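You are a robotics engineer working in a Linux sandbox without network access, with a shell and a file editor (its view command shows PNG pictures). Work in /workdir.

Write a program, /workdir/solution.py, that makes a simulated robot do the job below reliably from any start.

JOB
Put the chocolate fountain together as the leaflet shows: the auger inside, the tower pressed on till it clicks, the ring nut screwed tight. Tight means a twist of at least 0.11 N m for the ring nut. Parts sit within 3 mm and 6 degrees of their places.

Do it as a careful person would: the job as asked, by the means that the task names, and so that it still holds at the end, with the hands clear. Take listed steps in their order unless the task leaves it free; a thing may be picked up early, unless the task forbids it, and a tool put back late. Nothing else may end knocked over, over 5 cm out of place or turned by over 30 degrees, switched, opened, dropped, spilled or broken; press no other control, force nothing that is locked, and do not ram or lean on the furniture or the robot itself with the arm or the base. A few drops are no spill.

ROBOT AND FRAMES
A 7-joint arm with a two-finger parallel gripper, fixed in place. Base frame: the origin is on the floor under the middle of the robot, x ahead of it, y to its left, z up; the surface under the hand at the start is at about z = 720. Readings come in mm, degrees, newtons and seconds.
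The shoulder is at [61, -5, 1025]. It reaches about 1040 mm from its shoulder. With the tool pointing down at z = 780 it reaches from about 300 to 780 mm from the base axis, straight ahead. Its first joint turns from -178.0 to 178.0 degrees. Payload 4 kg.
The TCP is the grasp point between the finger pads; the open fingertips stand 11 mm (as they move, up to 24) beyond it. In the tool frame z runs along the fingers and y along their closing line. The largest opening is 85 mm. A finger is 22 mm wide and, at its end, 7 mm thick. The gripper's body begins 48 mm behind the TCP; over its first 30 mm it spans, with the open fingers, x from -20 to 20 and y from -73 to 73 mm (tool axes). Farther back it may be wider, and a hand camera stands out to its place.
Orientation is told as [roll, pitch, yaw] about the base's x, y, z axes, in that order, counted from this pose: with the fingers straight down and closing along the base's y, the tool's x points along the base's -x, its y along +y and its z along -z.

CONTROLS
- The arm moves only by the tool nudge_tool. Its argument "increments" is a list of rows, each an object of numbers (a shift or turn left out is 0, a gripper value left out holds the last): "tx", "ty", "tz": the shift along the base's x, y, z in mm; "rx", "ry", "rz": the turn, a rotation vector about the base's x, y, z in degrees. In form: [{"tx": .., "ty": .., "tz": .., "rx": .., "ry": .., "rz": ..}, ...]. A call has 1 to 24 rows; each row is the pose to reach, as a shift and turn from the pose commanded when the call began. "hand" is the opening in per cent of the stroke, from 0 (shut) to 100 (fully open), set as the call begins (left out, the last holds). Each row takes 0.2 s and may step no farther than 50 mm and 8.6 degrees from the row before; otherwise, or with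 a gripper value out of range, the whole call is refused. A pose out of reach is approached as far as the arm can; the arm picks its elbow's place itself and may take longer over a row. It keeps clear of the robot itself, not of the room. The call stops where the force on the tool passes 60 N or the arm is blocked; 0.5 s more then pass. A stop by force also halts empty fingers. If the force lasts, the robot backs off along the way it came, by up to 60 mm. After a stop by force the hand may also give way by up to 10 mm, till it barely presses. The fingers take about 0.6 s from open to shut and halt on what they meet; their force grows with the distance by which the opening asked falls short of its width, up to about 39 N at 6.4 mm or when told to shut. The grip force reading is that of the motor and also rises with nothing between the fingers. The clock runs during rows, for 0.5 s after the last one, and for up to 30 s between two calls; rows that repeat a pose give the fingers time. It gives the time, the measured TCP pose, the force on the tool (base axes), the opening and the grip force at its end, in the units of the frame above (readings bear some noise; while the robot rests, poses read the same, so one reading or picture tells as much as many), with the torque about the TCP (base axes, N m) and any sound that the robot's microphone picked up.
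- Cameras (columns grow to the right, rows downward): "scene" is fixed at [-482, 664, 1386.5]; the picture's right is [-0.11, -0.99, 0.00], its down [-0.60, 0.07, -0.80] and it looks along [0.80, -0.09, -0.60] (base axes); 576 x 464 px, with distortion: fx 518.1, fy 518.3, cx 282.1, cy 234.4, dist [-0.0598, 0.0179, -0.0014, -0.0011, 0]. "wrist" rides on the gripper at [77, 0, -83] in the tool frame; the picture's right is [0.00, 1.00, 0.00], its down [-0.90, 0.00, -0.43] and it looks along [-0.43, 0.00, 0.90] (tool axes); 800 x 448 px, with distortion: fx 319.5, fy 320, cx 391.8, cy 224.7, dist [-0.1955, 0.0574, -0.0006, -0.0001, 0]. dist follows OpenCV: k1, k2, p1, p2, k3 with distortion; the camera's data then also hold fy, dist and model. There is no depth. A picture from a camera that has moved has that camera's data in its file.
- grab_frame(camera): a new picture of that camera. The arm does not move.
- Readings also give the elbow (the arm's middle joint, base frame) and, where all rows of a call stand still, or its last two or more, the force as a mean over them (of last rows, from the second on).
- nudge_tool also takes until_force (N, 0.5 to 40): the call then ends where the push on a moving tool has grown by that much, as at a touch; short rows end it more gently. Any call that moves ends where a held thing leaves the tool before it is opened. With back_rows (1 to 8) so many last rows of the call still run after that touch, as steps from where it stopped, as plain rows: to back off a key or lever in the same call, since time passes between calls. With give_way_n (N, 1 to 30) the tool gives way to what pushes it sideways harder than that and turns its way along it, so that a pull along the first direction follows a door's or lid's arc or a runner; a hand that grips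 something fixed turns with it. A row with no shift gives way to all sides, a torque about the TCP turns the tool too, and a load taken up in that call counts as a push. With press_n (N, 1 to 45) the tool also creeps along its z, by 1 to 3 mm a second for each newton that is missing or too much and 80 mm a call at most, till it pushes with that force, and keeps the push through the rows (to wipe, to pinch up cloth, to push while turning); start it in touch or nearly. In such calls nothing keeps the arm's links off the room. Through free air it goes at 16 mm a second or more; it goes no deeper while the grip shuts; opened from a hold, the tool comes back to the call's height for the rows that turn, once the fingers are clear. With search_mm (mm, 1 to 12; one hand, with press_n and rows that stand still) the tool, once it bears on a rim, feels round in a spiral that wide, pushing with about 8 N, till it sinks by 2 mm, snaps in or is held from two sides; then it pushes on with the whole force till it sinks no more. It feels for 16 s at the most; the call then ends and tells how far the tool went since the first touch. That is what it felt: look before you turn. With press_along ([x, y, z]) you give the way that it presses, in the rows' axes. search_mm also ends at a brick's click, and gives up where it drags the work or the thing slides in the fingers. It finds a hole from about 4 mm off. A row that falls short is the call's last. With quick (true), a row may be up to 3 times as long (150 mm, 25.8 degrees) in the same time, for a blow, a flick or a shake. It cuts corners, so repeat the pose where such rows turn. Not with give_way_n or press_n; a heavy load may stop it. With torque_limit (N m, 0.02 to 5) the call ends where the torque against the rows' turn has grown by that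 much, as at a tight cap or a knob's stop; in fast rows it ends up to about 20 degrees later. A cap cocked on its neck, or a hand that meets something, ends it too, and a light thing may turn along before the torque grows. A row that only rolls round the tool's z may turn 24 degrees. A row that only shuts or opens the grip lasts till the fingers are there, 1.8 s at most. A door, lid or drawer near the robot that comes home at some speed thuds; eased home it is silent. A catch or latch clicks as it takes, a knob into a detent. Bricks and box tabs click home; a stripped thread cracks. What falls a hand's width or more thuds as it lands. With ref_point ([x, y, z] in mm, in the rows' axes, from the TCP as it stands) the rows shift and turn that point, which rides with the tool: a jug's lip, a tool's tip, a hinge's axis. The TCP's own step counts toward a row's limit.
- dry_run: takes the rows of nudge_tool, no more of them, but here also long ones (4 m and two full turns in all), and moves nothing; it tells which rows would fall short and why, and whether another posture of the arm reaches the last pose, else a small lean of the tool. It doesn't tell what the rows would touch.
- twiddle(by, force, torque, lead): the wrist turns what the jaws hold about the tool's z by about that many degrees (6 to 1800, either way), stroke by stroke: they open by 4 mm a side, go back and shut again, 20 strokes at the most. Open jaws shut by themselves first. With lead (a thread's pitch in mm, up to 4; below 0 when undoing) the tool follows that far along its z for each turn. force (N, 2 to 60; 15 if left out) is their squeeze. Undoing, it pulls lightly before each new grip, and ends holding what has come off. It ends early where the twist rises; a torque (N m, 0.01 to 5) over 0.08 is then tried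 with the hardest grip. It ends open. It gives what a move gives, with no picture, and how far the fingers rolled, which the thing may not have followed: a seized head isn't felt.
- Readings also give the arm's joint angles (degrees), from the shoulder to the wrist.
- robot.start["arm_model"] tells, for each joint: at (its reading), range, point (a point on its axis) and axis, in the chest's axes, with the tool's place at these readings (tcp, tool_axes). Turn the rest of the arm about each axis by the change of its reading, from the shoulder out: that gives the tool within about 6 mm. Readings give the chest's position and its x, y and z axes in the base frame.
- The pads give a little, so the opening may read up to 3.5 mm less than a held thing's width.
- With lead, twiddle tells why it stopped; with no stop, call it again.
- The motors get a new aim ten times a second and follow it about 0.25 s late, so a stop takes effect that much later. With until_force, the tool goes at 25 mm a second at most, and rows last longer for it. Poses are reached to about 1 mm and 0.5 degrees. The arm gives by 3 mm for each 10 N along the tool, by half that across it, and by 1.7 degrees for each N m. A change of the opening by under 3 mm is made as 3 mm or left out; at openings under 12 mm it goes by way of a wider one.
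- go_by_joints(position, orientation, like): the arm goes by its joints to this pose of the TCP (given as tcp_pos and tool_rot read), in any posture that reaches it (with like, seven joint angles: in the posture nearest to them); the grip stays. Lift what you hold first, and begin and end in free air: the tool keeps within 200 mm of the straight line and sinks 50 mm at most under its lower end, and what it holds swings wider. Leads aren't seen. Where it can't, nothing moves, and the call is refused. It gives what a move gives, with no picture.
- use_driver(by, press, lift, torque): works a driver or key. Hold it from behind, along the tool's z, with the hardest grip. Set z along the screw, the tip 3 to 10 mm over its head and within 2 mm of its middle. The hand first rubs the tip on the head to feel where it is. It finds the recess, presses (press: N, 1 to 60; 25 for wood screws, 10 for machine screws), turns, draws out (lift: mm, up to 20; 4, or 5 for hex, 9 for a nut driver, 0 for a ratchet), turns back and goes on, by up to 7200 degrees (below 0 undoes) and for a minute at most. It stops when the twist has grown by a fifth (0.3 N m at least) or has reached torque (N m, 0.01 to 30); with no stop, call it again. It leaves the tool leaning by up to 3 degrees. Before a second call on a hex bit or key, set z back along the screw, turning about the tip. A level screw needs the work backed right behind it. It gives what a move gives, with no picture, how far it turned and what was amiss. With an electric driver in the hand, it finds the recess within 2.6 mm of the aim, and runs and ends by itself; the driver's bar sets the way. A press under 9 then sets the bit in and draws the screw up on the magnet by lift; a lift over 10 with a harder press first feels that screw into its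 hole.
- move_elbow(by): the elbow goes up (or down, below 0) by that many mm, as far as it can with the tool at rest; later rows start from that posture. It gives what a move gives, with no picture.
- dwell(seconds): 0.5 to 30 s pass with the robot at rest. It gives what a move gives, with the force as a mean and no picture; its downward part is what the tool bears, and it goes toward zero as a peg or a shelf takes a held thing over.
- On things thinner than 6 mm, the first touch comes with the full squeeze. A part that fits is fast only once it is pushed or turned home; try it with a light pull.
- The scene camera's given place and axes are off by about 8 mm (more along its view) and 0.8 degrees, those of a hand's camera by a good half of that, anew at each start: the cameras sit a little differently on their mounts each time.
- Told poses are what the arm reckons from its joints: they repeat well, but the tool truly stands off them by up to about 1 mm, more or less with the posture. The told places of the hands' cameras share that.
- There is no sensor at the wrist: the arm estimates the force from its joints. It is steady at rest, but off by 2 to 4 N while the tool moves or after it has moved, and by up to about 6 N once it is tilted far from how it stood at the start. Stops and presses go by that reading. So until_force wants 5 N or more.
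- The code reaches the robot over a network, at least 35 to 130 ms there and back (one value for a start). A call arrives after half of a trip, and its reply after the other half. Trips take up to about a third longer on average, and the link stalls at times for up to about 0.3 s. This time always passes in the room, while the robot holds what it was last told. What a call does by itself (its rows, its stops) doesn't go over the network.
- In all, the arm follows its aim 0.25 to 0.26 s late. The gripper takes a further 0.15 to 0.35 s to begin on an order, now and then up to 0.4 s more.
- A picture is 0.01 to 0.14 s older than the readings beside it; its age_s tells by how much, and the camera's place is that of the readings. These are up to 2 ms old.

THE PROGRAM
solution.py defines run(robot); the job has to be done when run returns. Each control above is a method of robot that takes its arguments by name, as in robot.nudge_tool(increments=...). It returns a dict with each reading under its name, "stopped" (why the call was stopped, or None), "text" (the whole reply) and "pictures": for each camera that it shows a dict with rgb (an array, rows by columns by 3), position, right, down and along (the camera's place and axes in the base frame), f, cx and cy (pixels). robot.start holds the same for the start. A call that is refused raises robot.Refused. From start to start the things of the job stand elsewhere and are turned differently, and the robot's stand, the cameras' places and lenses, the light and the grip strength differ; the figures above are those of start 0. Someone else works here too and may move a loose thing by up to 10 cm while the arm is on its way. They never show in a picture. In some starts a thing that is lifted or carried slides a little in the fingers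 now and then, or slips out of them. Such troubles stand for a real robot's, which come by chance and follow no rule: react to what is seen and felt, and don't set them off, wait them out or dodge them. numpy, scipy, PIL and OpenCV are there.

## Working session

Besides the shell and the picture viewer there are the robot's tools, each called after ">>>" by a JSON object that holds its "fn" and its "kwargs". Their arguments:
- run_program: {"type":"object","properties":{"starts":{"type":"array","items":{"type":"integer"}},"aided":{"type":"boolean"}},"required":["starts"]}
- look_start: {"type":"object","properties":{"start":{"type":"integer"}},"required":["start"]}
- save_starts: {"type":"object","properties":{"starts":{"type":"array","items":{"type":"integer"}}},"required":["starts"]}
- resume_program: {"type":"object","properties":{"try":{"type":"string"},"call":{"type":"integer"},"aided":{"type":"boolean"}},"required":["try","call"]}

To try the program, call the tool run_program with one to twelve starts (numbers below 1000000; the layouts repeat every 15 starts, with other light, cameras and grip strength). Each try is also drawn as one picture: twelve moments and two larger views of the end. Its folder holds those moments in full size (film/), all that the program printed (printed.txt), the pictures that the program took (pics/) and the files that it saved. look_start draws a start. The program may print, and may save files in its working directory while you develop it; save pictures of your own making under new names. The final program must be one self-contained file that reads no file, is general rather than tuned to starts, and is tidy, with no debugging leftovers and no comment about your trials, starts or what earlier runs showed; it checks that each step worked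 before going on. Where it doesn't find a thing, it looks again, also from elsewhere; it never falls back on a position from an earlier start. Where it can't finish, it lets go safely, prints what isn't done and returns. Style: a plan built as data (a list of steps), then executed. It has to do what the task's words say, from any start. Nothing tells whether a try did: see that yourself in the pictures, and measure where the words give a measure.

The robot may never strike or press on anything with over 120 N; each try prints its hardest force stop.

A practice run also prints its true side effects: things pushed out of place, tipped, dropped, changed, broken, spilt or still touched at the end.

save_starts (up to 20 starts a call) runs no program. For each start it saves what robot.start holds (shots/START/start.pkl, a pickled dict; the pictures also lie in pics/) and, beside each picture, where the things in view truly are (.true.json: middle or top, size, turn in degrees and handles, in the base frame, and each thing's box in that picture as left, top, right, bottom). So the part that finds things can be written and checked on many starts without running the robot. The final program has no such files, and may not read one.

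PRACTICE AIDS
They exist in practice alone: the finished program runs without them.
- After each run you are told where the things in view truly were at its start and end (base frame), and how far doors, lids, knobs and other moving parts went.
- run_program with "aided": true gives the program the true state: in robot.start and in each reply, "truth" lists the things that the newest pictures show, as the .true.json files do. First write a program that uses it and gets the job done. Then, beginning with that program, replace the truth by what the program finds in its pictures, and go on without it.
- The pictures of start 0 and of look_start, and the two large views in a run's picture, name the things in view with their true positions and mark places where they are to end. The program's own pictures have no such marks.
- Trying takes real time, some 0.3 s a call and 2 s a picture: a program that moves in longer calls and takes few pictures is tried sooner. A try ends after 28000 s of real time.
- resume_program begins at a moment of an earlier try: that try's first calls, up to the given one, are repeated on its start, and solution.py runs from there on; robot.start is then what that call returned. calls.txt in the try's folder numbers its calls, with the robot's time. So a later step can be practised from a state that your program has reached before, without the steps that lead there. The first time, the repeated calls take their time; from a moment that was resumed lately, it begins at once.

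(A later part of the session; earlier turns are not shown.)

>>> {"fn": "run_program", "kwargs": {"starts": [71,72,73,74,75,76], "aided": true}}

```text
start 71: the program ran to its end; ended at 239 s after 118 calls; force stops 0; side effects: none; picture: runs/055_start71/film.png
truly, at the start (base frame, mm): crown middle [11.0, 728.0, 725.0], turned 15.0 degrees; fountain bowl middle [212.0, 672.0, 745.0], turned -45.0 degrees; auger middle [495.0, 452.0, 787.0], turned -45.0 degrees; large tier middle [444.0, 249.0, 739.0], turned 63.0 degrees; medium tier middle [180.0, 520.0, 739.0], turned -45.0 degrees; small tier middle [336.0, 357.0, 739.0], turned -45.0 degrees; fountain tower middle [546.0, 481.0, 748.0], turned 75.0 degrees; ring nut middle [492.0, 555.0, 735.0], turned 172.0 degrees; fountain base middle [357.0, 527.0, 763.0], turned -45.0 degrees; chocolate fountain kit board middle [325.0, 495.0, 730.0], turned -45.0 degrees
truly, at the end (base frame, mm): crown middle [11.0, 728.0, 725.0], turned 15.0 degrees; fountain bowl middle [357.0, 527.0, 797.0], turned -82.0 degrees; auger middle [438.0, 349.0, 737.0], turned -119.0 degrees; large tier middle [444.0, 249.0, 739.0], turned 63.0 degrees; medium tier middle [180.0, 520.0, 739.0], turned -45.0 degrees; small tier middle [336.0, 357.0, 739.0], turned -45.0 degrees; fountain tower middle [552.0, 479.0, 747.0], turned -5.0 degrees; ring nut middle [492.0, 555.0, 735.0], turned 172.0 degrees; fountain base middle [357.0, 527.0, 763.0], turned -45.0 degrees; chocolate fountain kit board middle [325.0, 495.0, 730.0], turned -45.0 degrees
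stand the auger on the shaft: the auger has left the fingers
stand the auger on the shaft: the hand can't get at the auger
stand the auger on the shaft: the hand can't get at the auger
stand the auger on the shaft: the hand can't get at the auger
stand the auger on the shaft: the hand can't get at the auger
stand the auger on the shaft: the hand can't get at the auger
stand the auger on the shaft: the hand can't get at the auger
Not done: stand the auger on the shaft; press the tower on over the auger; make sure that the tower has clicked.

start 72: the program ran to its end; ended at 1395 s after 873 calls; force stops 0; side effects: none; picture: runs/055_start72/film.png
truly, at the start (base frame, mm): crown middle [467.0, 548.0, 731.0], turned -25.0 degrees; fountain bowl middle [675.0, 485.0, 745.0], turned -4.0 degrees; auger middle [670.0, 120.0, 787.0], turned -90.0 degrees; large tier middle [561.0, -46.0, 739.0], turned -151.0 degrees; medium tier middle [495.0, 390.0, 739.0], turned -90.0 degrees; small tier middle [471.0, 195.0, 739.0], turned -67.0 degrees; fountain tower middle [733.0, -28.0, 747.0], turned 49.0 degrees; ring nut middle [742.0, 250.0, 735.0], turned 119.0 degrees; fountain base middle [625.0, 270.0, 763.0], turned -90.0 degrees; chocolate fountain kit board middle [580.0, 270.0, 730.0], turned -90.0 degrees
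truly, at the end (base frame, mm): crown middle [469.0, 548.0, 731.0], turned -25.0 degrees; fountain bowl middle [647.0, 260.0, 804.0], turned 20.0 degrees; large tier middle [563.0, -46.0, 739.0], turned -151.0 degrees; medium tier middle [497.0, 390.0, 739.0], turned -90.0 degrees; small tier middle [473.0, 195.0, 739.0], turned -67.0 degrees; fountain tower middle [641.0, 262.0, 862.0], turned 147.0 degrees; ring nut middle [563.0, 90.0, 737.0], turned -83.0 degrees; chocolate fountain kit board middle [582.0, 270.0, 730.0], turned -90.0 degrees; fountain base middle [633.0, 265.0, 763.0], turned -89.0 degrees; chocolate fountain leaflet middle [932.0, 328.0, 853.0], turned -91.0 degrees
stand the auger on the shaft: the auger has left the fingers
press the tower on over the auger: the tower has left the fingers
press the tower on over the auger: the tower does not go onto its seat
press the tower on over the auger: the tower has left the fingers
press the tower on over the auger: the tower does not go onto its seat
press the tower on over the auger: the tower does not go onto its seat
press the tower on over the auger: the tower does not sit right
press the tower on over the auger: there is no clear way for the hand
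Not done: press the tower on over the auger; make sure that the tower has clicked.

start 73: the program ran to its end; ended at 978 s after 600 calls; force stops 0; side effects: none; picture: runs/055_start73/film.png
truly, at the start (base frame, mm): crown middle [99.0, 591.0, 731.0], turned 114.0 degrees; fountain bowl middle [283.0, 672.0, 745.0], turned -45.0 degrees; auger middle [566.0, 453.0, 787.0], turned -45.0 degrees; large tier middle [494.0, 255.0, 739.0], turned -134.0 degrees; medium tier middle [251.0, 520.0, 739.0], turned -45.0 degrees; small tier middle [337.0, 376.0, 739.0], turned -38.0 degrees; fountain tower middle [606.0, 334.0, 748.0], turned 98.0 degrees; ring nut middle [672.0, 391.0, 737.0], turned 168.0 degrees
truly, at the end (base frame, mm): crown middle [99.0, 591.0, 731.0], turned 114.0 degrees; fountain bowl middle [414.0, 533.0, 804.0], turned -80.0 degrees; auger middle [418.0, 531.0, 848.0], turned -42.0 degrees; large tier middle [494.0, 255.0, 739.0], turned -134.0 degrees; medium tier middle [251.0, 520.0, 739.0], turned -45.0 degrees; small tier middle [336.0, 376.0, 739.0], turned -38.0 degrees; fountain tower middle [415.0, 533.0, 861.0], turned 48.0 degrees; ring nut middle [672.0, 391.0, 737.0], turned 168.0 degrees; fountain base middle [421.0, 529.0, 763.0], turned -51.0 degrees; chocolate fountain kit board middle [396.0, 495.0, 730.0], turned -45.0 degrees; chocolate fountain leaflet middle [673.0, 669.0, 853.0], turned -57.0 degrees
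stand the auger on the shaft: the auger has left the fingers
press the tower on over the auger: the tower has left the fingers
press the tower on over the auger: the fountain is not where it was
press the tower on over the auger: the fountain is not where it was
press the tower on over the auger: the fountain is not where it was
press the tower on over the auger: the tower does not sit right
press the tower on over the auger: the tower does not sit right
press the tower on over the auger: the tower does not sit right
Not done: press the tower on over the auger; make sure that the tower has clicked.

start 74: the program ran to its end; ended at 778 s after 361 calls; force stops 0; side effects: none; picture: runs/055_start74/film.png
truly, at the start (base frame, mm): crown middle [392.0, 543.0, 730.0], turned 112.0 degrees; fountain bowl middle [610.0, 418.0, 745.0], turned 8.0 degrees; auger middle [620.0, 70.0, 787.0], turned -90.0 degrees; large tier middle [435.0, -93.0, 738.0], turned 119.0 degrees; medium tier middle [445.0, 340.0, 739.0], turned -90.0 degrees; small tier middle [378.0, 217.0, 739.0], turned -14.0 degrees; fountain tower middle [753.0, -33.0, 742.0], turned 103.0 degrees; ring nut middle [696.0, 102.0, 734.0], turned -111.0 degrees; fountain base middle [575.0, 220.0, 763.0], turned -90.0 degrees; chocolate fountain kit board middle [530.0, 220.0, 730.0], turned -90.0 degrees
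truly, at the end (base frame, mm): crown middle [392.0, 544.0, 730.0], turned 112.0 degrees; fountain bowl middle [575.0, 221.0, 797.0], turned -48.0 degrees; large tier middle [435.0, -93.0, 738.0], turned 119.0 degrees; medium tier middle [445.0, 340.0, 739.0], turned -90.0 degrees; small tier middle [378.0, 217.0, 739.0], turned -14.0 degrees; fountain tower middle [575.0, 220.0, 854.0], turned 7.0 degrees; ring nut middle [696.0, 102.0, 734.0], turned -111.0 degrees; fountain base middle [575.0, 220.0, 763.0], turned -90.0 degrees; chocolate fountain kit board middle [530.0, 220.0, 730.0], turned -90.0 degrees; chocolate fountain leaflet middle [879.0, 159.0, 853.0], turned -80.0 degrees
put the bowl on the base: the bowl has left the fingers
stand the auger on the shaft: the auger has left the fingers
stand the auger on the shaft: the fingers did not shut on the auger as planned
stand the auger on the shaft: the auger is no longer where it was
stand the auger on the shaft: the fingers did not shut on the auger as planned
press the tower on over the auger: the tower has left the fingers
The fountain is put together.

start 75: the program ran to its end; ended at 211 s after 119 calls; force stops 0; side effects: none; picture: runs/055_start75/film.png
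truly, at the start (base frame, mm): crown middle [2.0, 691.0, 731.0], turned 21.0 degrees; fountain bowl middle [177.0, 778.0, 745.0], turned -45.0 degrees; auger middle [460.0, 559.0, 787.0], turned -45.0 degrees; large tier middle [421.0, 392.0, 739.0], turned -45.0 degrees; medium tier middle [145.0, 626.0, 739.0], turned -45.0 degrees; small tier middle [265.0, 455.0, 739.0], turned 13.0 degrees; fountain tower middle [544.0, 439.0, 748.0], turned 160.0 degrees; ring nut middle [331.0, 328.0, 734.0], turned -134.0 degrees
truly, at the end (base frame, mm): crown middle [2.0, 691.0, 731.0], turned 21.0 degrees; fountain bowl middle [322.0, 633.0, 797.0], turned -78.0 degrees; auger middle [406.0, 622.0, 737.0], turned 178.0 degrees; large tier middle [421.0, 392.0, 739.0], turned -45.0 degrees; medium tier middle [145.0, 626.0, 739.0], turned -45.0 degrees; small tier middle [265.0, 455.0, 739.0], turned 13.0 degrees; fountain tower middle [545.0, 441.0, 748.0], turned 102.0 degrees; ring nut middle [331.0, 328.0, 734.0], turned -134.0 degrees; fountain base middle [322.0, 633.0, 763.0], turned -45.0 degrees; chocolate fountain kit board middle [290.0, 601.0, 730.0], turned -45.0 degrees; chocolate fountain leaflet middle [437.0, 834.0, 853.0], turned -44.0 degrees
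stand the auger on the shaft: the auger has left the fingers
stand the auger on the shaft: the hand can't get at the auger
stand the auger on the shaft: the hand can't get at the auger
stand the auger on the shaft: the hand can't get at the auger
stand the auger on the shaft: the hand can't get at the auger
stand the auger on the shaft: the hand can't get at the auger
stand the auger on the shaft: the hand can't get at the auger
Not done: stand the auger on the shaft; press the tower on over the auger; make sure that the tower has clicked.

start 76: the program ran to its end; ended at 776 s after 292 calls; force stops 0; side effects: none; picture: runs/055_start76/film.png
truly, at the start (base frame, mm): crown middle [440.0, 479.0, 731.0], turned 151.0 degrees; fountain bowl middle [625.0, 425.0, 745.0], turned -90.0 degrees; auger middle [670.0, 70.0, 787.0], turned -90.0 degrees; large tier middle [468.0, -52.0, 739.0], turned -83.0 degrees; medium tier middle [495.0, 340.0, 739.0], turned -90.0 degrees; small tier middle [451.0, 143.0, 739.0], turned -25.0 degrees; fountain tower middle [677.0, -75.0, 748.0], turned 3.0 degrees; ring nut middle [738.0, 179.0, 735.0], turned -97.0 degrees; fountain base middle [625.0, 220.0, 763.0], turned -90.0 degrees; chocolate fountain kit board middle [580.0, 220.0, 730.0], turned -90.0 degrees
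truly, at the end (base frame, mm): crown middle [440.0, 479.0, 731.0], turned 151.0 degrees; fountain bowl middle [625.0, 220.0, 797.0], turned -122.0 degrees; auger middle [625.0, 220.0, 847.0], turned -98.0 degrees; large tier middle [468.0, -52.0, 739.0], turned -83.0 degrees; medium tier middle [495.0, 340.0, 739.0], turned -90.0 degrees; small tier middle [451.0, 143.0, 739.0], turned -25.0 degrees; fountain tower middle [1125.0, -373.0, 742.0], turned 29.0 degrees; ring nut middle [582.0, 4.0, 737.0], turned 83.0 degrees
stand the auger on the shaft: the auger has left the fingers
press the tower on over the auger: the tower has left the fingers
press the tower on over the auger: the tower is not to be seen
Traceback (most recent call last):
  File "solution.py", line 1950, in run
    try: _run(_R)
         ~~~~^^^^
  File "solution.py", line 1882, in run
    if not carry_out(job, step):
           ~~~~~~~~~^^^^^^^^^^^
  File "solution.py", line 1870, in carry_out
    step.action(job, *step.arguments)
    ~~~~~~~~~~~^^^^^^^^^^^^^^^^^^^^^^
  File "solution.py", line 1628, in mount
    self.fetch(name)
    ~~~~~~~~~~^^^^^^
  File "solution.py", line 1609, in fetch
    self.take_stock()
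    ~~~~~~~~~~~~~~~^^
  File "solution.py", line 1338, in take_stock
    self.find_missing()
    ~~~~~~~~~~~~~~~~~^^
  File "solution.py", line 1986, in _find
    if _lost[0] > 1 and s.mounted: raise _Stop('lost ' + need)
                                   ^^^^^^^^^^^^^^^^^^^^^^^^^^^
<run_path>._Stop: lost tower
```

```bash
cd /workdir; wc -l dev/src/*.py; ls runs | tail -8
```

```text
  109 dev/src/a_base.py
  225 dev/src/b_shapes.py
  199 dev/src/c_vision.py
  175 dev/src/d_hand.py
   88 dev/src/e_arm.py
  223 dev/src/f_find.py
  138 dev/src/g_grips.py
  729 dev/src/h_job.py
 1886 total
053_start66
054_start67
055_start71
055_start72
055_start73
055_start74
055_start75
055_start76
```

```bash
cd /workdir; cat dev/src/h_job.py
```

```text
# ---------------------------------------------------------------- the job

@dataclass(frozen=True)
class Place:
    """Where a part belongs. Heights are those of its foot over the foot of the base.

    The part is lined up anew at each gate on its way down, and goes no lower than the last. Play is how far it may
    sit off the fountain's axis, leeway how far from its seat it may seem to be when it is there. Slack is for
    fitting it to a picture.
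    """
    seat: float
    gates: tuple
    play: float
    leeway: float = 2.4
    slack: tuple = SNUG

    @property
    def rise(self):
        return (self.gates[0] - self.seat) * UP


PLACES = {
    "bowl": Place(52, (92, 65, 50), 0.6),
    "auger": Place(60, (100, 82, 50), 0.7, leeway=7, slack=(1.5, 1.5, 0, 3, 3, 0)),
    "tower": Place(55, (200, 186, 120, 66, 53), 0.1, leeway=3.3),
    "large tier": Place(94, (215, 127, 93), 0.3),
    "medium tier": Place(120, (215, 153, 119), 0.3),
    "small tier": Place(146, (215, 175, 145), 0.3),
    "crown": Place(181, (218, 205, 180.5), 0.5),
    "ring nut": Place(190, (218, 205, 191), 0.3),
}
NUT_TIGHT_HEIGHT, NUT_WIDTH, NUT_TORQUE, THREAD_PITCH = 184.0, 40.0, 0.2, 2.0
LIFT, CARRY_HEIGHT = 35.0 * UP, 45.0
SEARCH_ORDER = ("bowl", "large tier", "medium tier", "small tier", "crown", "ring nut", "auger", "tower")
FEELERS = [np.sqrt(index) * spin(137.5 * index)[:, 0] for index in range(11)]

# Where the wrist camera looks: the spot on the board, the distance, the turn aside and the lean.
OVERVIEW = ((10, 0, 0), 430, 0, 12)
LEAFLET_VIEW = ((300, 0, 90), 420, 0, 45)
FOUNTAIN_VIEW = ((45, 0, 120), 340, 0, 32)
SIDE_VIEWS = (((10, 230, 0), 350, 25, 12), ((50, -250, 0), 350, -25, 12))

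# The stages of a search: the pictures that are added, and how they are searched.
SEARCHES = (
    ((OVERVIEW,) + SIDE_VIEWS, find_resting),
    ((((170, 250, 0), 380, -50, 20), ((170, -250, 0), 380, 50, 20), ((-90, 0, 0), 380, 0, 12)), find_resting),
    ((((45, 0, 90), 330, 70, 25), ((45, 0, 90), 330, -70, 25), FOUNTAIN_VIEW), find_leaning),
    (tuple(((50, aside, 0), 380, 0, 12) for aside in (430, 680, -430, -680)), partial(find_resting, span=840)),
)


class Job:
    """What is known of the table, and the actions that the plan is made of."""

    def __init__(self, robot):
        self.robot, self.arm = robot, Arm(robot)
        self.world, self.mounted, self.fountain_lost = {}, [], False
        self.held, self.grip, self.failed_tools = None, None, []

    # ------------------------------------------------------------ moving

    def check(self, stopped):
        if self.held and (abs(self.arm.gap - self.grip.width) > 4 or "left the tool" in (stopped or "")):
            name, self.held = self.held, None
            raise Trouble(f"the {name} has left the fingers")
        if stopped:
            raise Trouble(f"the arm was stopped: {stopped}")

    def feel(self, goal, pace, force):
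        """Moves toward the goal, and tells whether the hand or its load met something on the way."""
        stopped = self.arm.glide(goal, pace, until_force=force)
        self.check(stopped if "left the tool" in (stopped or "") else None)
        return bool(stopped)

    def route_to(self, goal):
        load = self.held and (self.held, self.grip.tool.inverse())
        return route(self.arm.joints, goal, self.arm.gap, self.world, load)

    def travel(self, *goals):
        """Goes to the first of the goals to which there is a clear way."""
        for goal in goals:
            postures = self.route_to(goal)
            if postures:
                for posture in postures:
                    self.check(self.arm.swing(posture))
                return
        raise Trouble("there is no clear way for the hand")

    def go_to_view(self, spot, distance, aside, lean):
        board = self.world["board"]
        goals = viewpoints(board.outer(np.array(spot, float)), distance, bearing(board.R[:, 0]) + aside, lean)
        self.travel(*islice(goals, 12))

    def look_from(self, viewpoint):
        self.go_to_view(*viewpoint)
        return self.arm.look()

    def look_from_all(self, viewpoints):
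        """Pictures from those of the viewpoints that the hand can get to."""
        views = []
        for viewpoint in viewpoints:
            with suppress(Trouble):
                views.append(self.look_from(viewpoint))
        return views

    def on_axis(self, height):
        return self.world["base"].shifted(height * UP)

    def height_of(self, pose):
        return pose.p[2] - self.world["base"].p[2]

    def held_pose(self):
        return self.arm.tool @ self.grip.tool.inverse()

    def with_load(self, world):
        return {**world, self.held: self.held_pose()} if self.held else world

    # ------------------------------------------------------------ looking

    def survey(self):
        """Finds the board, the leaflet and the parts, and how the wrist camera sits on its mount."""
        board = self.rough_board()
        self.world = {"board": board, "leaflet": board @ Pose([220, 0, 0])}
        self.arm.set_gap(OPEN)
        views = [self.look_from(view) for view in (OVERVIEW, LEAFLET_VIEW) + SIDE_VIEWS]
        over_base = raised(Pose(board.outer(np.array([35, 0, 100])), hand_turn(bearing(board.p - SHOULDER), 0)), 110)
        for twist in (-115, 0, 115):
            self.travel(over_base @ Pose(R=spin(twist)))
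            views.append(self.arm.look())
        world = find_fixtures(board, views)
        if not world:
            raise Trouble("the fountain's base is not to be seen")
        world["leaflet"] = find_leaflet(views, world)
        for name in SEARCH_ORDER:
            pose, share = find_resting(name, views, world)
            if share > FOUND:
                world[name] = pose
        slacks = {"base": FLAT, "board": FLAT, **{name: LOOSE for name in PLACES if name in world}}
        self.world = fit(world, slacks, views, reach=1.5, drift=0.3, remount=True)
        self.arm.mount = views[0].mount
        self.find_missing()

    def rough_board(self):
        board = find_board(View(self.robot.grab_frame(camera="scene")["pictures"]["scene"]))
        for heading in (30, -20, 80, -70):
            if board:
                break
            self.travel(*islice(viewpoints(SHOULDER * [1, 1, 0] + spin(heading) @ [560, 0, BOARD_Z], 520, heading), 5))
            board = find_board(self.arm.look())
        if not board:
            raise Trouble("the kit's board is not to be seen")
        return board

    def find_missing(self):
        """Looks for the parts whose places aren't known, from more and more sides. A doubtful find gets a closer look."""
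        views = []
        for more, finder in SEARCHES:
            missing = [name for name in SEARCH_ORDER if name not in self.world]
            views += self.look_from_all(more) if missing else []
            for name in missing if views else ():
                pose, share = finder(name, views, self.world)
                if 0.3 < share < FOUND + 0.05:
                    spot = self.world["board"].inner(pose.outer(SHAPES[name].middle))
                    closer = self.look_from_all([(spot, 290, aside, 15) for aside in (-45, 45)])
                    pose, share = refined(name, pose, closer or views, self.world)
                    views += closer
                if share > FOUND:
                    self.world[name] = pose

    def take_stock(self):
        """Checks that the loose parts still lie where they did, and finds those that don't."""
        self.go_to_view(*OVERVIEW)
        view = self.look_at_fountain()
        for name in [name for name in PLACES if name in self.world and name not in self.mounted]:
            pose = fit(self.world, {name: (1.5, 1.5, 0.5, 0.5, 0.5, 1)}, [view])[name]
            share, in_view = support(name, pose, [view], self.world)
            if in_view > 0.3 and share < 0.33:
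                del self.world[name]
        self.find_missing()

    def look_closely(self, name):
        """Corrects a part's pose from a picture taken just before the hand goes for it.

        Its height is left alone where it lies on the level and is seen from above.
        """
        view, pose = self.arm.look(), self.world[name]
        raised_up = pose.outer(SHAPES[name].skin)[:, 2].min() > BOARD_Z + 5
        height_slack = 1.5 if raised_up or unit(pose.p - view.camera.p)[2] > -0.6 else 0
        self.world[name], share = located(name, pose, view, self.world, (3, 3, height_slack, 2, 2, 3), 9)
        if share < FOUND:
            del self.world[name]
            raise Trouble(f"the {name} is no longer where it was")

    def look_at_fountain(self):
        """Takes a picture and places the fountain anew by it, which also makes up for the arm's own error."""
        view = self.arm.look()
        if self.follow_fountain(view, np.zeros(3), GLIMPSED) or self.fountain_in_view(view, self.world) < 0.25:
            return view
        if self.follow_fountain(view, self.likely_shift(view, square(4, 0.4), self.with_load(self.world)), GLIMPSED):
            return view
        self.fountain_lost = True
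        raise Trouble("the fountain is not where it was")

    def find_fountain(self):
        """Seeks the fountain round its last place, first from where the hand is."""
        for viewpoint in (None, OVERVIEW) + SIDE_VIEWS:
            view = self.look_from(viewpoint) if viewpoint else self.arm.look()
            shift = self.likely_shift(view, square(130, 2), {})
            there = {name: pose.shifted(shift) for name, pose in self.world.items()}
            if self.fountain_in_view(view, there) > 0.4 and self.follow_fountain(view, shift, FOUND):
                break
        self.fountain_lost = False

    def fountain_in_view(self, view, world):
        return sum(support(name, world[name], [view], self.with_load(world))[1] for name in self.clear_parts())

    def clear_parts(self):
        """The fountain's parts without the pale auger."""
        return [name for name in ["base"] + self.mounted if name != "auger"]

    def likely_shift(self, view, shifts, world):
        soft = view.softened(1.5)
        scores = sum(scan(name, self.world[name], shifts, [soft], world) * SHAPES[name].radius for name in self.clear_parts())
        return shifts[scores.argmax()]

    def follow_fountain(self, view, shift, least_share):
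        """Moves the base and the mounted parts to where the picture shows them, if that is near this shift."""
        names = ["base"] + self.mounted
        world = self.with_load({**self.world, **{name: self.world[name].shifted(shift) for name in names}})
        slacks = {name: np.array([1, 1, 0.3, 1, 1, 0]) * PLACES[name].play for name in self.mounted}
        world = fit(world, {"base": FIXED, **slacks}, [view], reach=4, drift=1.5)
        shares, weights = np.array([support(name, world[name], [view], world) for name in names]).T
        found = shares @ weights > least_share * weights.sum()
        if found:
            self.world.update({name: self.world[name].shifted(shift - view.drift) for name in names})
        view.place(view.mount, np.zeros(3))
        return found

    def measure_grip(self, view):
        """Finds how the held part sits in the fingers now; it may have slid, or swung about the closing line."""
        name, tool = self.held, self.arm.tool
        slack = SNUG if abs(self.grip.tool.axis[2]) < 0.7 else PLACES[name].slack
        pose, share = located(name, self.held_pose(), view, self.world, slack, 9, leans=3)
        if share < GLIMPSED and name != "auger":
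            pivot, angles = tool.at(fingertip(self.arm.gap) - 8), steps_within(24, np.degrees(2 / SHAPES[name].reach))
            poses = [self.held_pose().turned(turn(angle * tool.R[:, 1]), pivot) for angle in angles]
            shifts = grid(steps_within(15, 1), (0,), steps_within(15, 1)) @ tool.R.T
            guess = best_of(name, poses, shifts, [view.softened(1.5)], self.world)
            pose, share = located(name, guess, view, self.world, slack, 4)
            share -= FOUND - GLIMPSED
        if share >= GLIMPSED:
            self.grip = replace(self.grip, tool=pose.inverse() @ tool)

    def find_on_fountain(self, name, view):
        """The part's pose at its seat or anywhere above it, or None. The pale auger is sought at its seat alone."""
        place, seated = PLACES[name], self.on_axis(PLACES[name].seat)
        if name == "auger":
            pose = fit({**self.world, name: seated}, {name: (0.5, 0.5, 0, 0.5, 0.5, 0)}, [view])[name]
            return pose if support(name, pose, [view], self.world)[0] > 0.25 else None
        pose, share = located(name, seated, view, self.world, place.slack, 6, leans=3)
        if share < FOUND:
            shifts = grid((-2, 0, 2), (-2, 0, 2), np.arange(-8, place.gates[0] - place.seat))
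            guess = best_of(name, leanings(name, seated), shifts, [view.softened(1.5)], self.world)
            caught, caught_share = located(name, guess, view, self.world, place.slack, 4)
            if caught_share > share + 0.08:
                pose, share = caught, caught_share
        return pose if share > 0.38 else None

    def see_on_fountain(self, name):
        pose = self.find_on_fountain(name, self.look_at_fountain())
        self.world.pop(name, None)
        if not pose:
            raise Trouble(f"the {name} is not to be seen")
        self.world[name] = pose

    # ------------------------------------------------------------ taking and leaving

    def way_out(self, name, pose, world):
        """The straight move that frees the part from this pose: upward, or slanting away from the fountain."""
        if self.is_on_axis(pose, 20) and pose.tilt < 30:
            return max(PLACES[name].gates[0] - self.height_of(pose), 10) * UP
        skin, ways = pose.outer(SHAPES[name].skin), []
        outward = unit((pose.outer(SHAPES[name].middle) - world["base"].p) * [1, 1, 0])
        for slant in np.radians((0, 20, 40, 60, 80)):
            way, rooms = np.zeros(3), []
            while len(rooms) < 50 and (len(rooms) < 7 or rooms[-1] < 9 or way[2] < 15):
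                way = way + 5 * (np.cos(slant) * UP + np.sin(slant) * outward)
                rooms.append(distance_of(skin + way, world, [name]))
            ways.append((min(*rooms, 1.0) - 0.5 * slant - 0.01 * len(rooms), way))
        return max(ways, key=lambda way: way[0])[1]

    def fitting_grips(self, name, world):
        """The grips with which the part can be put on the fountain, each with the cost of doing so."""
        place = PLACES[name]
        seats = [holds(name, self.on_axis(place.seat), [grip], place.rise, world, 30) for grip in GRIPS[name]]
        return [replace(ways[0].grip, cost=ways[0].cost) for ways in seats if ways]

    def picks(self, name, grips, world, least_room=2.0):
        """The holds with these grips on the part where it is now, the best first."""
        return holds(name, world[name], grips, self.way_out(name, world[name], world), world, least_room=least_room)
< truncated lines 303-426 >
...      name, planned = self.held, self.grip.tool
        self.travel(tool.shifted(LIFT))
        self.measure_grip(self.arm.look())
        sunk = min((tool @ grip.inverse()).outer(SHAPES[name].skin)[:, 2].min() for grip in (planned, self.grip.tool))
        self.feel(tool.shifted((BOARD_Z + 5 - sunk) * UP), 5, 8)
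        self.feel(self.arm.tool.shifted(-9 * UP), 1.2, 5)
        self.release(on_edge=self.grip.width < 10 and abs(tool.R[2, 1]) > 0.5)
        pose, share = refined(name, self.world.pop(name), [self.arm.look()], self.world)
        if share > FOUND:
            self.world[name] = pose

    def make_room(self):
        """Moves any part out of the way that the hand could hardly get at once the fountain has grown beside it."""
        for name in PLACES:
            grips = GRIPS[name] + SHIFTING_GRIPS.get(name, [])
            if name in self.world and name not in self.mounted and self.held is None:
                if not self.picks(name, grips, self.world_before(name), 5) and self.picks(name, grips, self.world, 5):
                    self.shift(name)
            elif name == self.held:
                self.shift(name)

    # ------------------------------------------------------------ building

    def fetch(self, name):
        """Takes the part with a grip that suits its place, unless it is there already. If need be, it is laid anew first."""
        for _ in range(3):
            self.take_stock()
            if name not in self.world:
                self.go_to_view(BASE_ON_BOARD.at(PLACES[name].seat + 20), 260, 0, 30)
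                self.see_on_fountain(name)
            if self.is_seated(name, self.world[name]):
                return
            if not self.seat_is_free(name):
                self.make_room()
            picks = self.picks(name, self.fitting_grips(name, self.world), self.world)
            if picks:
                return self.take(name, self.first_in_reach(picks, backed_off))
            self.shift(name)
        raise Trouble(f"the {name} lies badly")

    def mount(self, name):
        """Puts the part on the fountain, and checks that it sits there."""
        if self.held and (self.held != name or self.failed_tools or not self.seat_is_free(name) or not self.seat_holds(name)):
            self.shift(self.held)
        if not self.held:
            self.fetch(name)
        if self.held:
            self.insert(name)
            if name == "tower":
                self.press_tower()
            self.release()
            self.see_on_fountain(name)
        if not self.is_seated(name, self.world[name]):
            raise Trouble(f"the {name} does not sit right")
        self.world[name] = self.on_axis(PLACES[name].seat)
        self.mounted.append(name)

    def is_on_axis(self, pose, within):
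        return np.hypot(*(pose.p - self.world["base"].p)[:2]) < within

    def is_seated(self, name, pose):
        seat, leeway = PLACES[name].seat, PLACES[name].leeway
        return self.is_on_axis(pose, leeway) and abs(self.height_of(pose) - seat) < leeway and pose.tilt < 1.7 * leeway

    def seat_is_free(self, name):
        skin = self.on_axis(PLACES[name].seat).outer(SHAPES[name].skin)
        return distance_of(skin, self.world, [name, "base"] + self.mounted) > 3

    def seat_holds(self, name):
        """The ways in which the hand can set the part on its seat, as it sits in the fingers now."""
        place = PLACES[name]
        ways = holds(name, self.on_axis(place.seat), [self.grip], place.rise, self.world, least_room=0.2)
        return sorted(ways, key=lambda way: way.cost + 0.02 * np.abs(joints_for(way.tool) - self.arm.joints).max())

    def insert(self, name):
        """Brings the held part over the fountain and lowers it to its seat."""
        place = PLACES[name]
        goals = [way.tool.shifted(place.rise) for way in self.seat_holds(name)[:6]]
        if not goals:
            raise Trouble(f"the {name} has turned in the fingers")
        if place.gates[0] > 150 and not self.is_on_axis(self.held_pose(), 30):
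            self.carry_beside(goals[0])
        self.travel(*goals)
        for gate, end in zip(place.gates, place.gates[1:]):
            if not self.pass_gate(place, gate, end):
                self.failed_tools.append(self.arm.tool)
                raise Trouble(f"the {name} does not go onto its seat")

    def pass_gate(self, place, gate, end):
        """Takes the held part from a gate to the next. Where it catches, it is lifted and tried a little aside."""
        for feeler in np.multiply(FEELERS, max(place.play, 0.3)):
            self.line_up(gate, feeler)
            touched = self.lower(gate, end, feeler, steer=end != place.gates[-1])
            height = self.height_of(self.held_pose())
            if not touched or height < place.seat + place.leeway:
                return height > place.seat - place.leeway
            self.check(self.arm.glide(self.arm.tool.shifted((gate + 1 - height) * UP), pace=4))
        return False

    def carry_beside(self, goal):
        """Carries the held part low to a side of the fountain, on its way to the tool pose over it.

        Should it slip, it has not far to fall, and the fountain doesn't throw it toward the table's edge.
        """
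        def exposure(postures):
            points = np.array([self.arm.tool.p] + [tool_at(posture).p for posture in postures] + [goal.p])
            return np.linalg.norm(np.diff(points, axis=0), axis=1) @ (points[1:, 2] + points[:-1, 2] - 2 * BOARD_Z)

        board, bulk = self.world["board"], SHAPES["bowl"].radius + SHAPES[self.held].radius
        low = goal.shifted((CARRY_HEIGHT - PLACES[self.held].gates[0]) * UP)
        side = np.copysign(1, board.inner(self.held_pose().p)[1] - board.inner(self.world["base"].p)[1])
        routes = [self.route_to(low.shifted((bulk + room) * board.R @ spin(side * angle)[:, 0]))
                  for room, angle in product((25, 60, 95), (85, 110))]
        for posture in min(filter(None, routes), key=exposure, default=[]):
            self.check(self.arm.swing(posture))

    def tool_for(self, height, offset):
        """The tool pose, near the present one, that holds the part upright on the fountain's axis at this height."""
        part = self.held_pose()
        return Pose(self.on_axis(height).p + offset, swing(part.axis, UP) @ part.R) @ self.grip.tool

    def line_up(self, height, feeler):
        """Brings the held part over the fountain's axis by sight."""
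        for _ in range(3):
            view = self.look_at_fountain()
            self.check(None)
            self.measure_grip(view)
            goal = self.tool_for(height, feeler)
            small = np.linalg.norm(goal.p - self.arm.tool.p) < 4 and angle_between(goal.axis, self.arm.tool.axis) < 2.5
            self.check(self.arm.settle(goal))
            if small:
                break

    def lower(self, start, end, offset, steer):
        """Goes down, and tells whether the part met something. Steered, it is kept on the axis in short legs."""
        legs = int((start - end) / 18) + 1 if steer else 1
        for height in np.linspace(start, end, legs + 1)[1:]:
            if self.feel(self.tool_for(height, offset), 4 if steer else 2, 7):
                return True
        return False

    def press_tower(self):
        """Pushes down with what the hand holds or stands on, till the tower clicks."""
        for force in (12, 22, 26, 32):
            if not self.arm.tower_clicked:
                self.arm.call("nudge_tool", increments=[{}] * 6, press_n=force, press_along=[0, 0, -1])
        self.arm.ease_off()

    def tips_on_axis(self, axes, height, gap):
        """The tool pose with these axes that has the fingers' ends on the fountain's axis at this height."""
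        return Pose(self.on_axis(height + 6).p - (fingertip(gap) - 6) * axes[:, 2], axes)

    def reach_top(self, height, gap):
        """Brings the fingers' ends to this height on the fountain's axis, as upright as they reach there."""
        out = bearing(self.world["base"].p - SHOULDER)
        for lean in (0, 1, 2, 3, 4, 6, 8):
            hovers = [self.tips_on_axis(hand_turn(out, lean + more), 235, gap) for more in (0, 2, 4, 7)]
            in_reach = joints_for(self.tips_on_axis(hand_turn(out, lean), height + 3, gap)) is not None
            if in_reach and any(map(self.route_to, hovers)):
                self.arm.set_gap(gap)
                self.travel(*hovers)
                self.look_at_fountain()
                tool = self.tips_on_axis(hand_turn(out, lean), height, gap)
                self.check(self.arm.glide(tool, pace=4, until_force=10))
                self.check(self.arm.settle(tool, 0.5))
                return tool
        raise Trouble("the fountain's top is out of reach")

    def keep_tower_clicked(self):
        """Presses the tower home again if it was heard to come loose: on its top, or beside the nut on the crown."""
        if not self.arm.tower_clicked:
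            name, gap = ("crown", 46) if "ring nut" in self.mounted else ("tower", 17)
            tool = self.reach_top(PLACES[name].seat + SHAPES[name].height + 6, gap)
            self.arm.glide(tool.shifted(-11 * UP), pace=1.5, until_force=5)
            self.press_tower()
            if name == "crown":
                self.arm.set_gap(gap + 8)
            self.arm.draw_back(backed_off(tool, 30))
        if not self.arm.tower_clicked:
            raise Trouble("the tower does not click")

    def centre_on_nut(self, tool):
        """Centres the open fingers on the ring nut and returns its height.

        Two pictures from opposite sides cancel the camera's own error.
        """
        name, places = "ring nut", []
        for twist in (85, -85):
            turned = tool @ Pose(R=spin(twist))
            self.arm.roll_to(turned)
            pose, share = located(name, self.world[name], self.arm.look(), self.world, (2, 2, 1.5, 0, 0, 0), 5, leans=0)
            if share < GLIMPSED:
                raise Trouble("the ring nut is not between the fingers")
            places.append(pose.p)
        self.world[name] = nut = Pose(np.mean(places, axis=0))
        self.check(self.arm.settle(Pose(nut.at(15) - (fingertip(NUT_WIDTH) - 5) * turned.axis, turned.R), 0.3))
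        return self.height_of(nut)

    def tighten_nut(self):
        """Screws the ring nut down till the twist has risen, and checks that it sits low enough for that.

        A push aside unclicks the tower, so the fingers are centred and shut gently. A loose tower still lets the
        nut run down, but turns with it at the end.
        """
        self.keep_tower_clicked()
        tool, stopped = self.reach_top(NUT_TIGHT_HEIGHT + 15, NUT_WIDTH + 10), ""
        for _ in range(10):
            left = self.centre_on_nut(tool) - NUT_TIGHT_HEIGHT
            if "torque" in stopped or (left < 0.4 and not self.arm.tower_clicked):
                break
            for gap in (NUT_WIDTH + 3, NUT_WIDTH - 0.4):
                self.arm.set_gap(gap)
            angle = float(np.clip(left / THREAD_PITCH * 360 + 120, 60, 300))
            stopped = self.arm.call("twiddle", by=angle, force=2, torque=NUT_TORQUE, lead=THREAD_PITCH) or ""
            if self.arm.gap < NUT_WIDTH + 8:
                self.arm.set_gap(NUT_WIDTH + 12)
        self.arm.draw_back(backed_off(self.arm.tool, 30))
        if not self.arm.tower_clicked:
            raise Trouble("the tower has come loose")
        if "torque" not in stopped or left > 1:
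            raise Trouble("the ring nut is not tight yet")

    def withdraw(self):
        """Takes the hand clear, and checks that everything is still in its place."""
        self.keep_tower_clicked()
        self.go_to_view(*FOUNTAIN_VIEW)
        view = self.look_at_fountain()
        for name in self.mounted:
            pose = fit(self.world, {name: (1, 1, 1, 1, 1, 1)}, [view])[name]
            share, in_view = support(name, pose, [view], self.world)
            if in_view > 0.3 and share < 0.15:
                raise Trouble(f"the {name} is not in its place")

    # ------------------------------------------------------------ when something has gone wrong

    def back_out(self):
        """Gets the hand into free air, with the part if it holds one, and finds the fountain if that has been moved."""
        if self.held:
            self.feel(self.arm.tool.shifted(self.way_out(self.held, self.held_pose(), self.world)), 5, 15)
        else:
            self.arm.set_gap(self.arm.gap + 12)
            if clearance(self.arm.tool, self.arm.gap, self.world) < 40:
                self.arm.glide(backed_off(self.arm.tool, 45), pace=5, until_force=15)
        if self.fountain_lost:
            self.find_fountain()

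    def give_up(self):
        """Puts down what the hand holds and takes the hand clear, as far as that can be done."""
        for pose in self.spare_places(self.held, [self.world]) if self.held else ():
            ways = self.held and holds(self.held, pose, [self.grip], LIFT, self.world)
            if ways:
                with suppress(Trouble):
                    self.put_down(ways[0].tool)
        with suppress(Trouble):
            if "board" in self.world and not self.held:
                self.go_to_view(*OVERVIEW)


@dataclass(frozen=True)
class Step:
    aim: str
    action: object
    arguments: tuple = ()
    attempts: int = 3


PLAN = [
    Step("find the kit", Job.survey, attempts=2),
    Step("make room round the base", Job.make_room, attempts=4),
    Step("put the bowl on the base", Job.mount, ("bowl",), 7),
    Step("stand the auger on the shaft", Job.mount, ("auger",), 7),
    Step("press the tower on over the auger", Job.mount, ("tower",), 7),
    Step("make sure that the tower has clicked", Job.keep_tower_clicked),
    Step("slide the large tier down the tower", Job.mount, ("large tier",), 7),
    Step("slide the medium tier down the tower", Job.mount, ("medium tier",), 7),
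    Step("slide the small tier down the tower", Job.mount, ("small tier",), 7),
    Step("put the crown on", Job.mount, ("crown",), 7),
    Step("make sure that the tower is still clicked", Job.keep_tower_clicked),
    Step("set the ring nut on its thread", Job.mount, ("ring nut",), 7),
    Step("screw the ring nut tight", Job.tighten_nut, attempts=14),
    Step("check the fountain with the hand clear", Job.withdraw, attempts=2),
]


def carry_out(job, step):
    for _ in range(step.attempts):
        try:
            step.action(job, *step.arguments)
            return True
        except Trouble as trouble:
            print(f"{step.aim}: {trouble}")
            with suppress(Trouble):
                job.back_out()
    return False


def run(robot):
    job = Job(robot)
    for index, step in enumerate(PLAN):
        if not carry_out(job, step):
            job.give_up()
            print("Not done: " + "; ".join(later.aim for later in PLAN[index:]) + ".")
            return
    print("The fountain is put together.")
```

```bash
cd /workdir; sed -n 298,430p dev/src/h_job.py
```

```text
        return [replace(ways[0].grip, cost=ways[0].cost) for ways in seats if ways]

    def picks(self, name, grips, world, least_room=2.0):
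        """The holds with these grips on the part where it is now, the best first."""
        return holds(name, world[name], grips, self.way_out(name, world[name], world), world, least_room=least_room)

    def first_in_reach(self, holds, approach):
        """The first of the holds to which there is a clear way; those that have failed before come last.

        Approach gives the pose from which a hold is entered.
        """
        def has_failed(hold):
            return any(np.linalg.norm(hold.tool.p - tool.p) < 20 and np.linalg.norm(turn_of(hold.tool.R @ tool.R.T)) < 25
                       for tool in self.failed_tools)

        for hold in sorted(holds, key=has_failed)[:10]:
            if self.route_to(approach(hold.tool)):
                return hold
        raise Trouble("there is no clear way for the hand")

    def close_in(self, name, hold):
        """Brings the fingers to the part, after a last look at it."""
        seen_at = self.world[name]
        self.failed_tools.append(hold.tool)
        self.travel(backed_off(hold.tool))
        self.arm.set_gap(hold.grip.opening)
        self.look_closely(name)
        pose = self.world[name]
        tool = hold.tool.turned(swing(seen_at.axis, pose.axis), seen_at.p).shifted(pose.p - seen_at.p)
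        if hold_cost(name, hold.grip, tool, np.zeros(3), self.world, least_room=0.8) is None:
            raise Trouble(f"the {name} has to be taken another way")
        self.check(self.arm.glide(backed_off(tool, 10), pace=5, until_force=12))
        self.check(self.arm.glide(tool, pace=2, until_force=12))
        self.arm.settle(tool, 0.6)

    def take(self, name, hold):
        self.close_in(name, hold)
        self.arm.set_gap(0)
        pose = self.world.pop(name)
        if not max(hold.grip.width - 3, 1) < self.arm.gap < hold.grip.width + 4.5:
            raise Trouble(f"the fingers did not shut on the {name} as planned")
        self.held, self.grip = name, replace(hold.grip, tool=pose.inverse() @ self.arm.tool, width=self.arm.gap)
        self.check(self.arm.glide(self.arm.tool.shifted(self.way_out(name, pose, self.world)), pace=6))
        self.failed_tools.clear()
        self.measure_grip(self.arm.look())

    def release(self, on_edge=False):
        """Lets go of the part and draws the hand back along its fingers.

        A part on its edge leans on the lower finger. The opening fingers are turned down, so that it slides off.
        """
        self.world[self.held], self.held = self.held_pose(), None
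        self.arm.set_gap(self.grip.opening)
        tool = self.arm.tool
        for share in (0.4, 0.8) if on_edge else ():
            self.arm.draw_back(tool.turned(turn(share * turn_of(swing(tool.axis, -UP))), tool.at(fingertip(0))))
            self.arm.set_gap(self.arm.gap + 25)
        self.arm.draw_back(backed_off(self.arm.tool), pace=8)

    def spare_places(self, name, worlds):
        """Poses on the board at which the part lies free in all these worlds, the roomiest and nearest first."""
        board, places = self.world["board"], []
        for spot, rest in product(board.outer(grid(steps_within(120, 20), steps_within(300, 20), [0])), rests(name)[0][::3]):
            pose = rest.shifted(spot)
            skin = pose.outer(SHAPES[name].skin[::3])
            if (np.abs(board.inner(skin)[:, :2]) < np.add(BOARD_TOP[-1][:2], (0, 15))).all():
                room = min(distance_of(skin, world, [name, "board"]) for world in worlds)
                places.append((room - 0.15 * abs(np.hypot(*(spot - SHOULDER)[:2]) - 520), room, pose))
        return [pose for _, room, pose in sorted(places, key=lambda place: -place[0]) if room > 8]

    def world_before(self, name):
        """The world as it will be when the part's turn has come."""
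        earlier = takewhile(lambda other: other != name, PLACES)
        return {**self.world, **{other: self.on_axis(PLACES[other].seat) for other in earlier}}

    def layings(self, name, grips):
        """The holds with these grips that lay the part where it can be taken for the fountain, the best first.

        A part that can't be laid level is let go on its edge, so that it falls the right way up.
        """
        later = self.world_before(name)
        fitting, places, plans = self.fitting_grips(name, later), self.spare_places(name, (self.world, later)), []
        for tilt in (0, 25, 40, 50, 60):
            for pose in places[:30] if tilt else places:
                spot = np.r_[pose.outer(SHAPES[name].middle)[:2], BOARD_Z]
                tilted = [resting(name, spin(toward) @ spin(tilt, 1) @ pose.R).shifted(spot) for toward in range(0, 360, 30)]
                ways = [way for rest in (tilted if tilt else [pose]) for way in holds(name, rest, grips, LIFT, self.world)]
                again = ways and holds(name, pose, fitting, LIFT, later)
                if again:
                    plans.append(min((replace(way, cost=way.cost + again[0].cost) for way in ways), key=cost_of))
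                if len(plans) > 5:
                    break
            if plans:
                return sorted(plans, key=cost_of)
        raise Trouble(f"there is no room for the {name}")

    def shift(self, name):
        """Moves the part to somewhere from where it can be put on the fountain when its turn has come."""
        if not self.held:
            picks = {id(grip.tool): ways for grip in GRIPS[name] + SHIFTING_GRIPS.get(name, [])
                     if (ways := self.picks(name, [grip], self.world))}
            if not picks:
                return self.drag(name)
            chosen = self.layings(name, [replace(ways[0].grip, cost=ways[0].cost) for ways in picks.values()])[0].grip
            self.take(name, self.first_in_reach(picks[id(chosen.tool)], backed_off))
        self.put_down(self.first_in_reach(self.layings(name, [self.grip]), lambda tool: tool.shifted(LIFT)).tool)

    def drag(self, name):
        """Draws a part that the fingers can't get round into the open, with their shut tips in its hollow."""
        pose, plans = self.world[name], []
        skin = pose.outer(SHAPES[name].skin)
        least = min(distance_of(skin, self.world, [name]), 0) - 1
        for length, toward in product((50, 90, 130), range(0, 360, 20)):
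            way = length * spin(toward)[:, 0]
            free = all(distance_of(skin + share * way, self.world, [name]) > least for share in np.linspace(0, 1, 14))
            if free and self.world["board"].inner(pose.p + way)[0] > -130:
                again = holds(name, pose.shifted(way), GRIPS[name] + SHIFTING_GRIPS.get(name, []), LIFT, self.world, 20, 8)
                ways = again and holds(name, pose, hooks(name), way, self.world, 20)
                plans += [(ways[0].cost + again[0].cost + length / 10, way, ways)] if ways else []
        if not plans or 30 < pose.tilt < 150:
            raise Trouble(f"the hand can't get at the {name}")
        _, way, ways = min(plans, key=lambda plan: plan[0])
        self.close_in(name, self.first_in_reach(ways, backed_off))
        del self.world[name]
        self.check(self.arm.glide(self.arm.tool.shifted(way), pace=5, until_force=10))
        self.arm.draw_back(backed_off(self.arm.tool.shifted(-4 * unit(way))), pace=8)

    def put_down(self, tool):
        name, planned = self.held, self.grip.tool
        self.travel(tool.shifted(LIFT))
        self.measure_grip(self.arm.look())
        sunk = min((tool @ grip.inverse()).outer(SHAPES[name].skin)[:, 2].min() for grip in (planned, self.grip.tool))
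        self.feel(tool.shifted((BOARD_Z + 5 - sunk) * UP), 5, 8)
```

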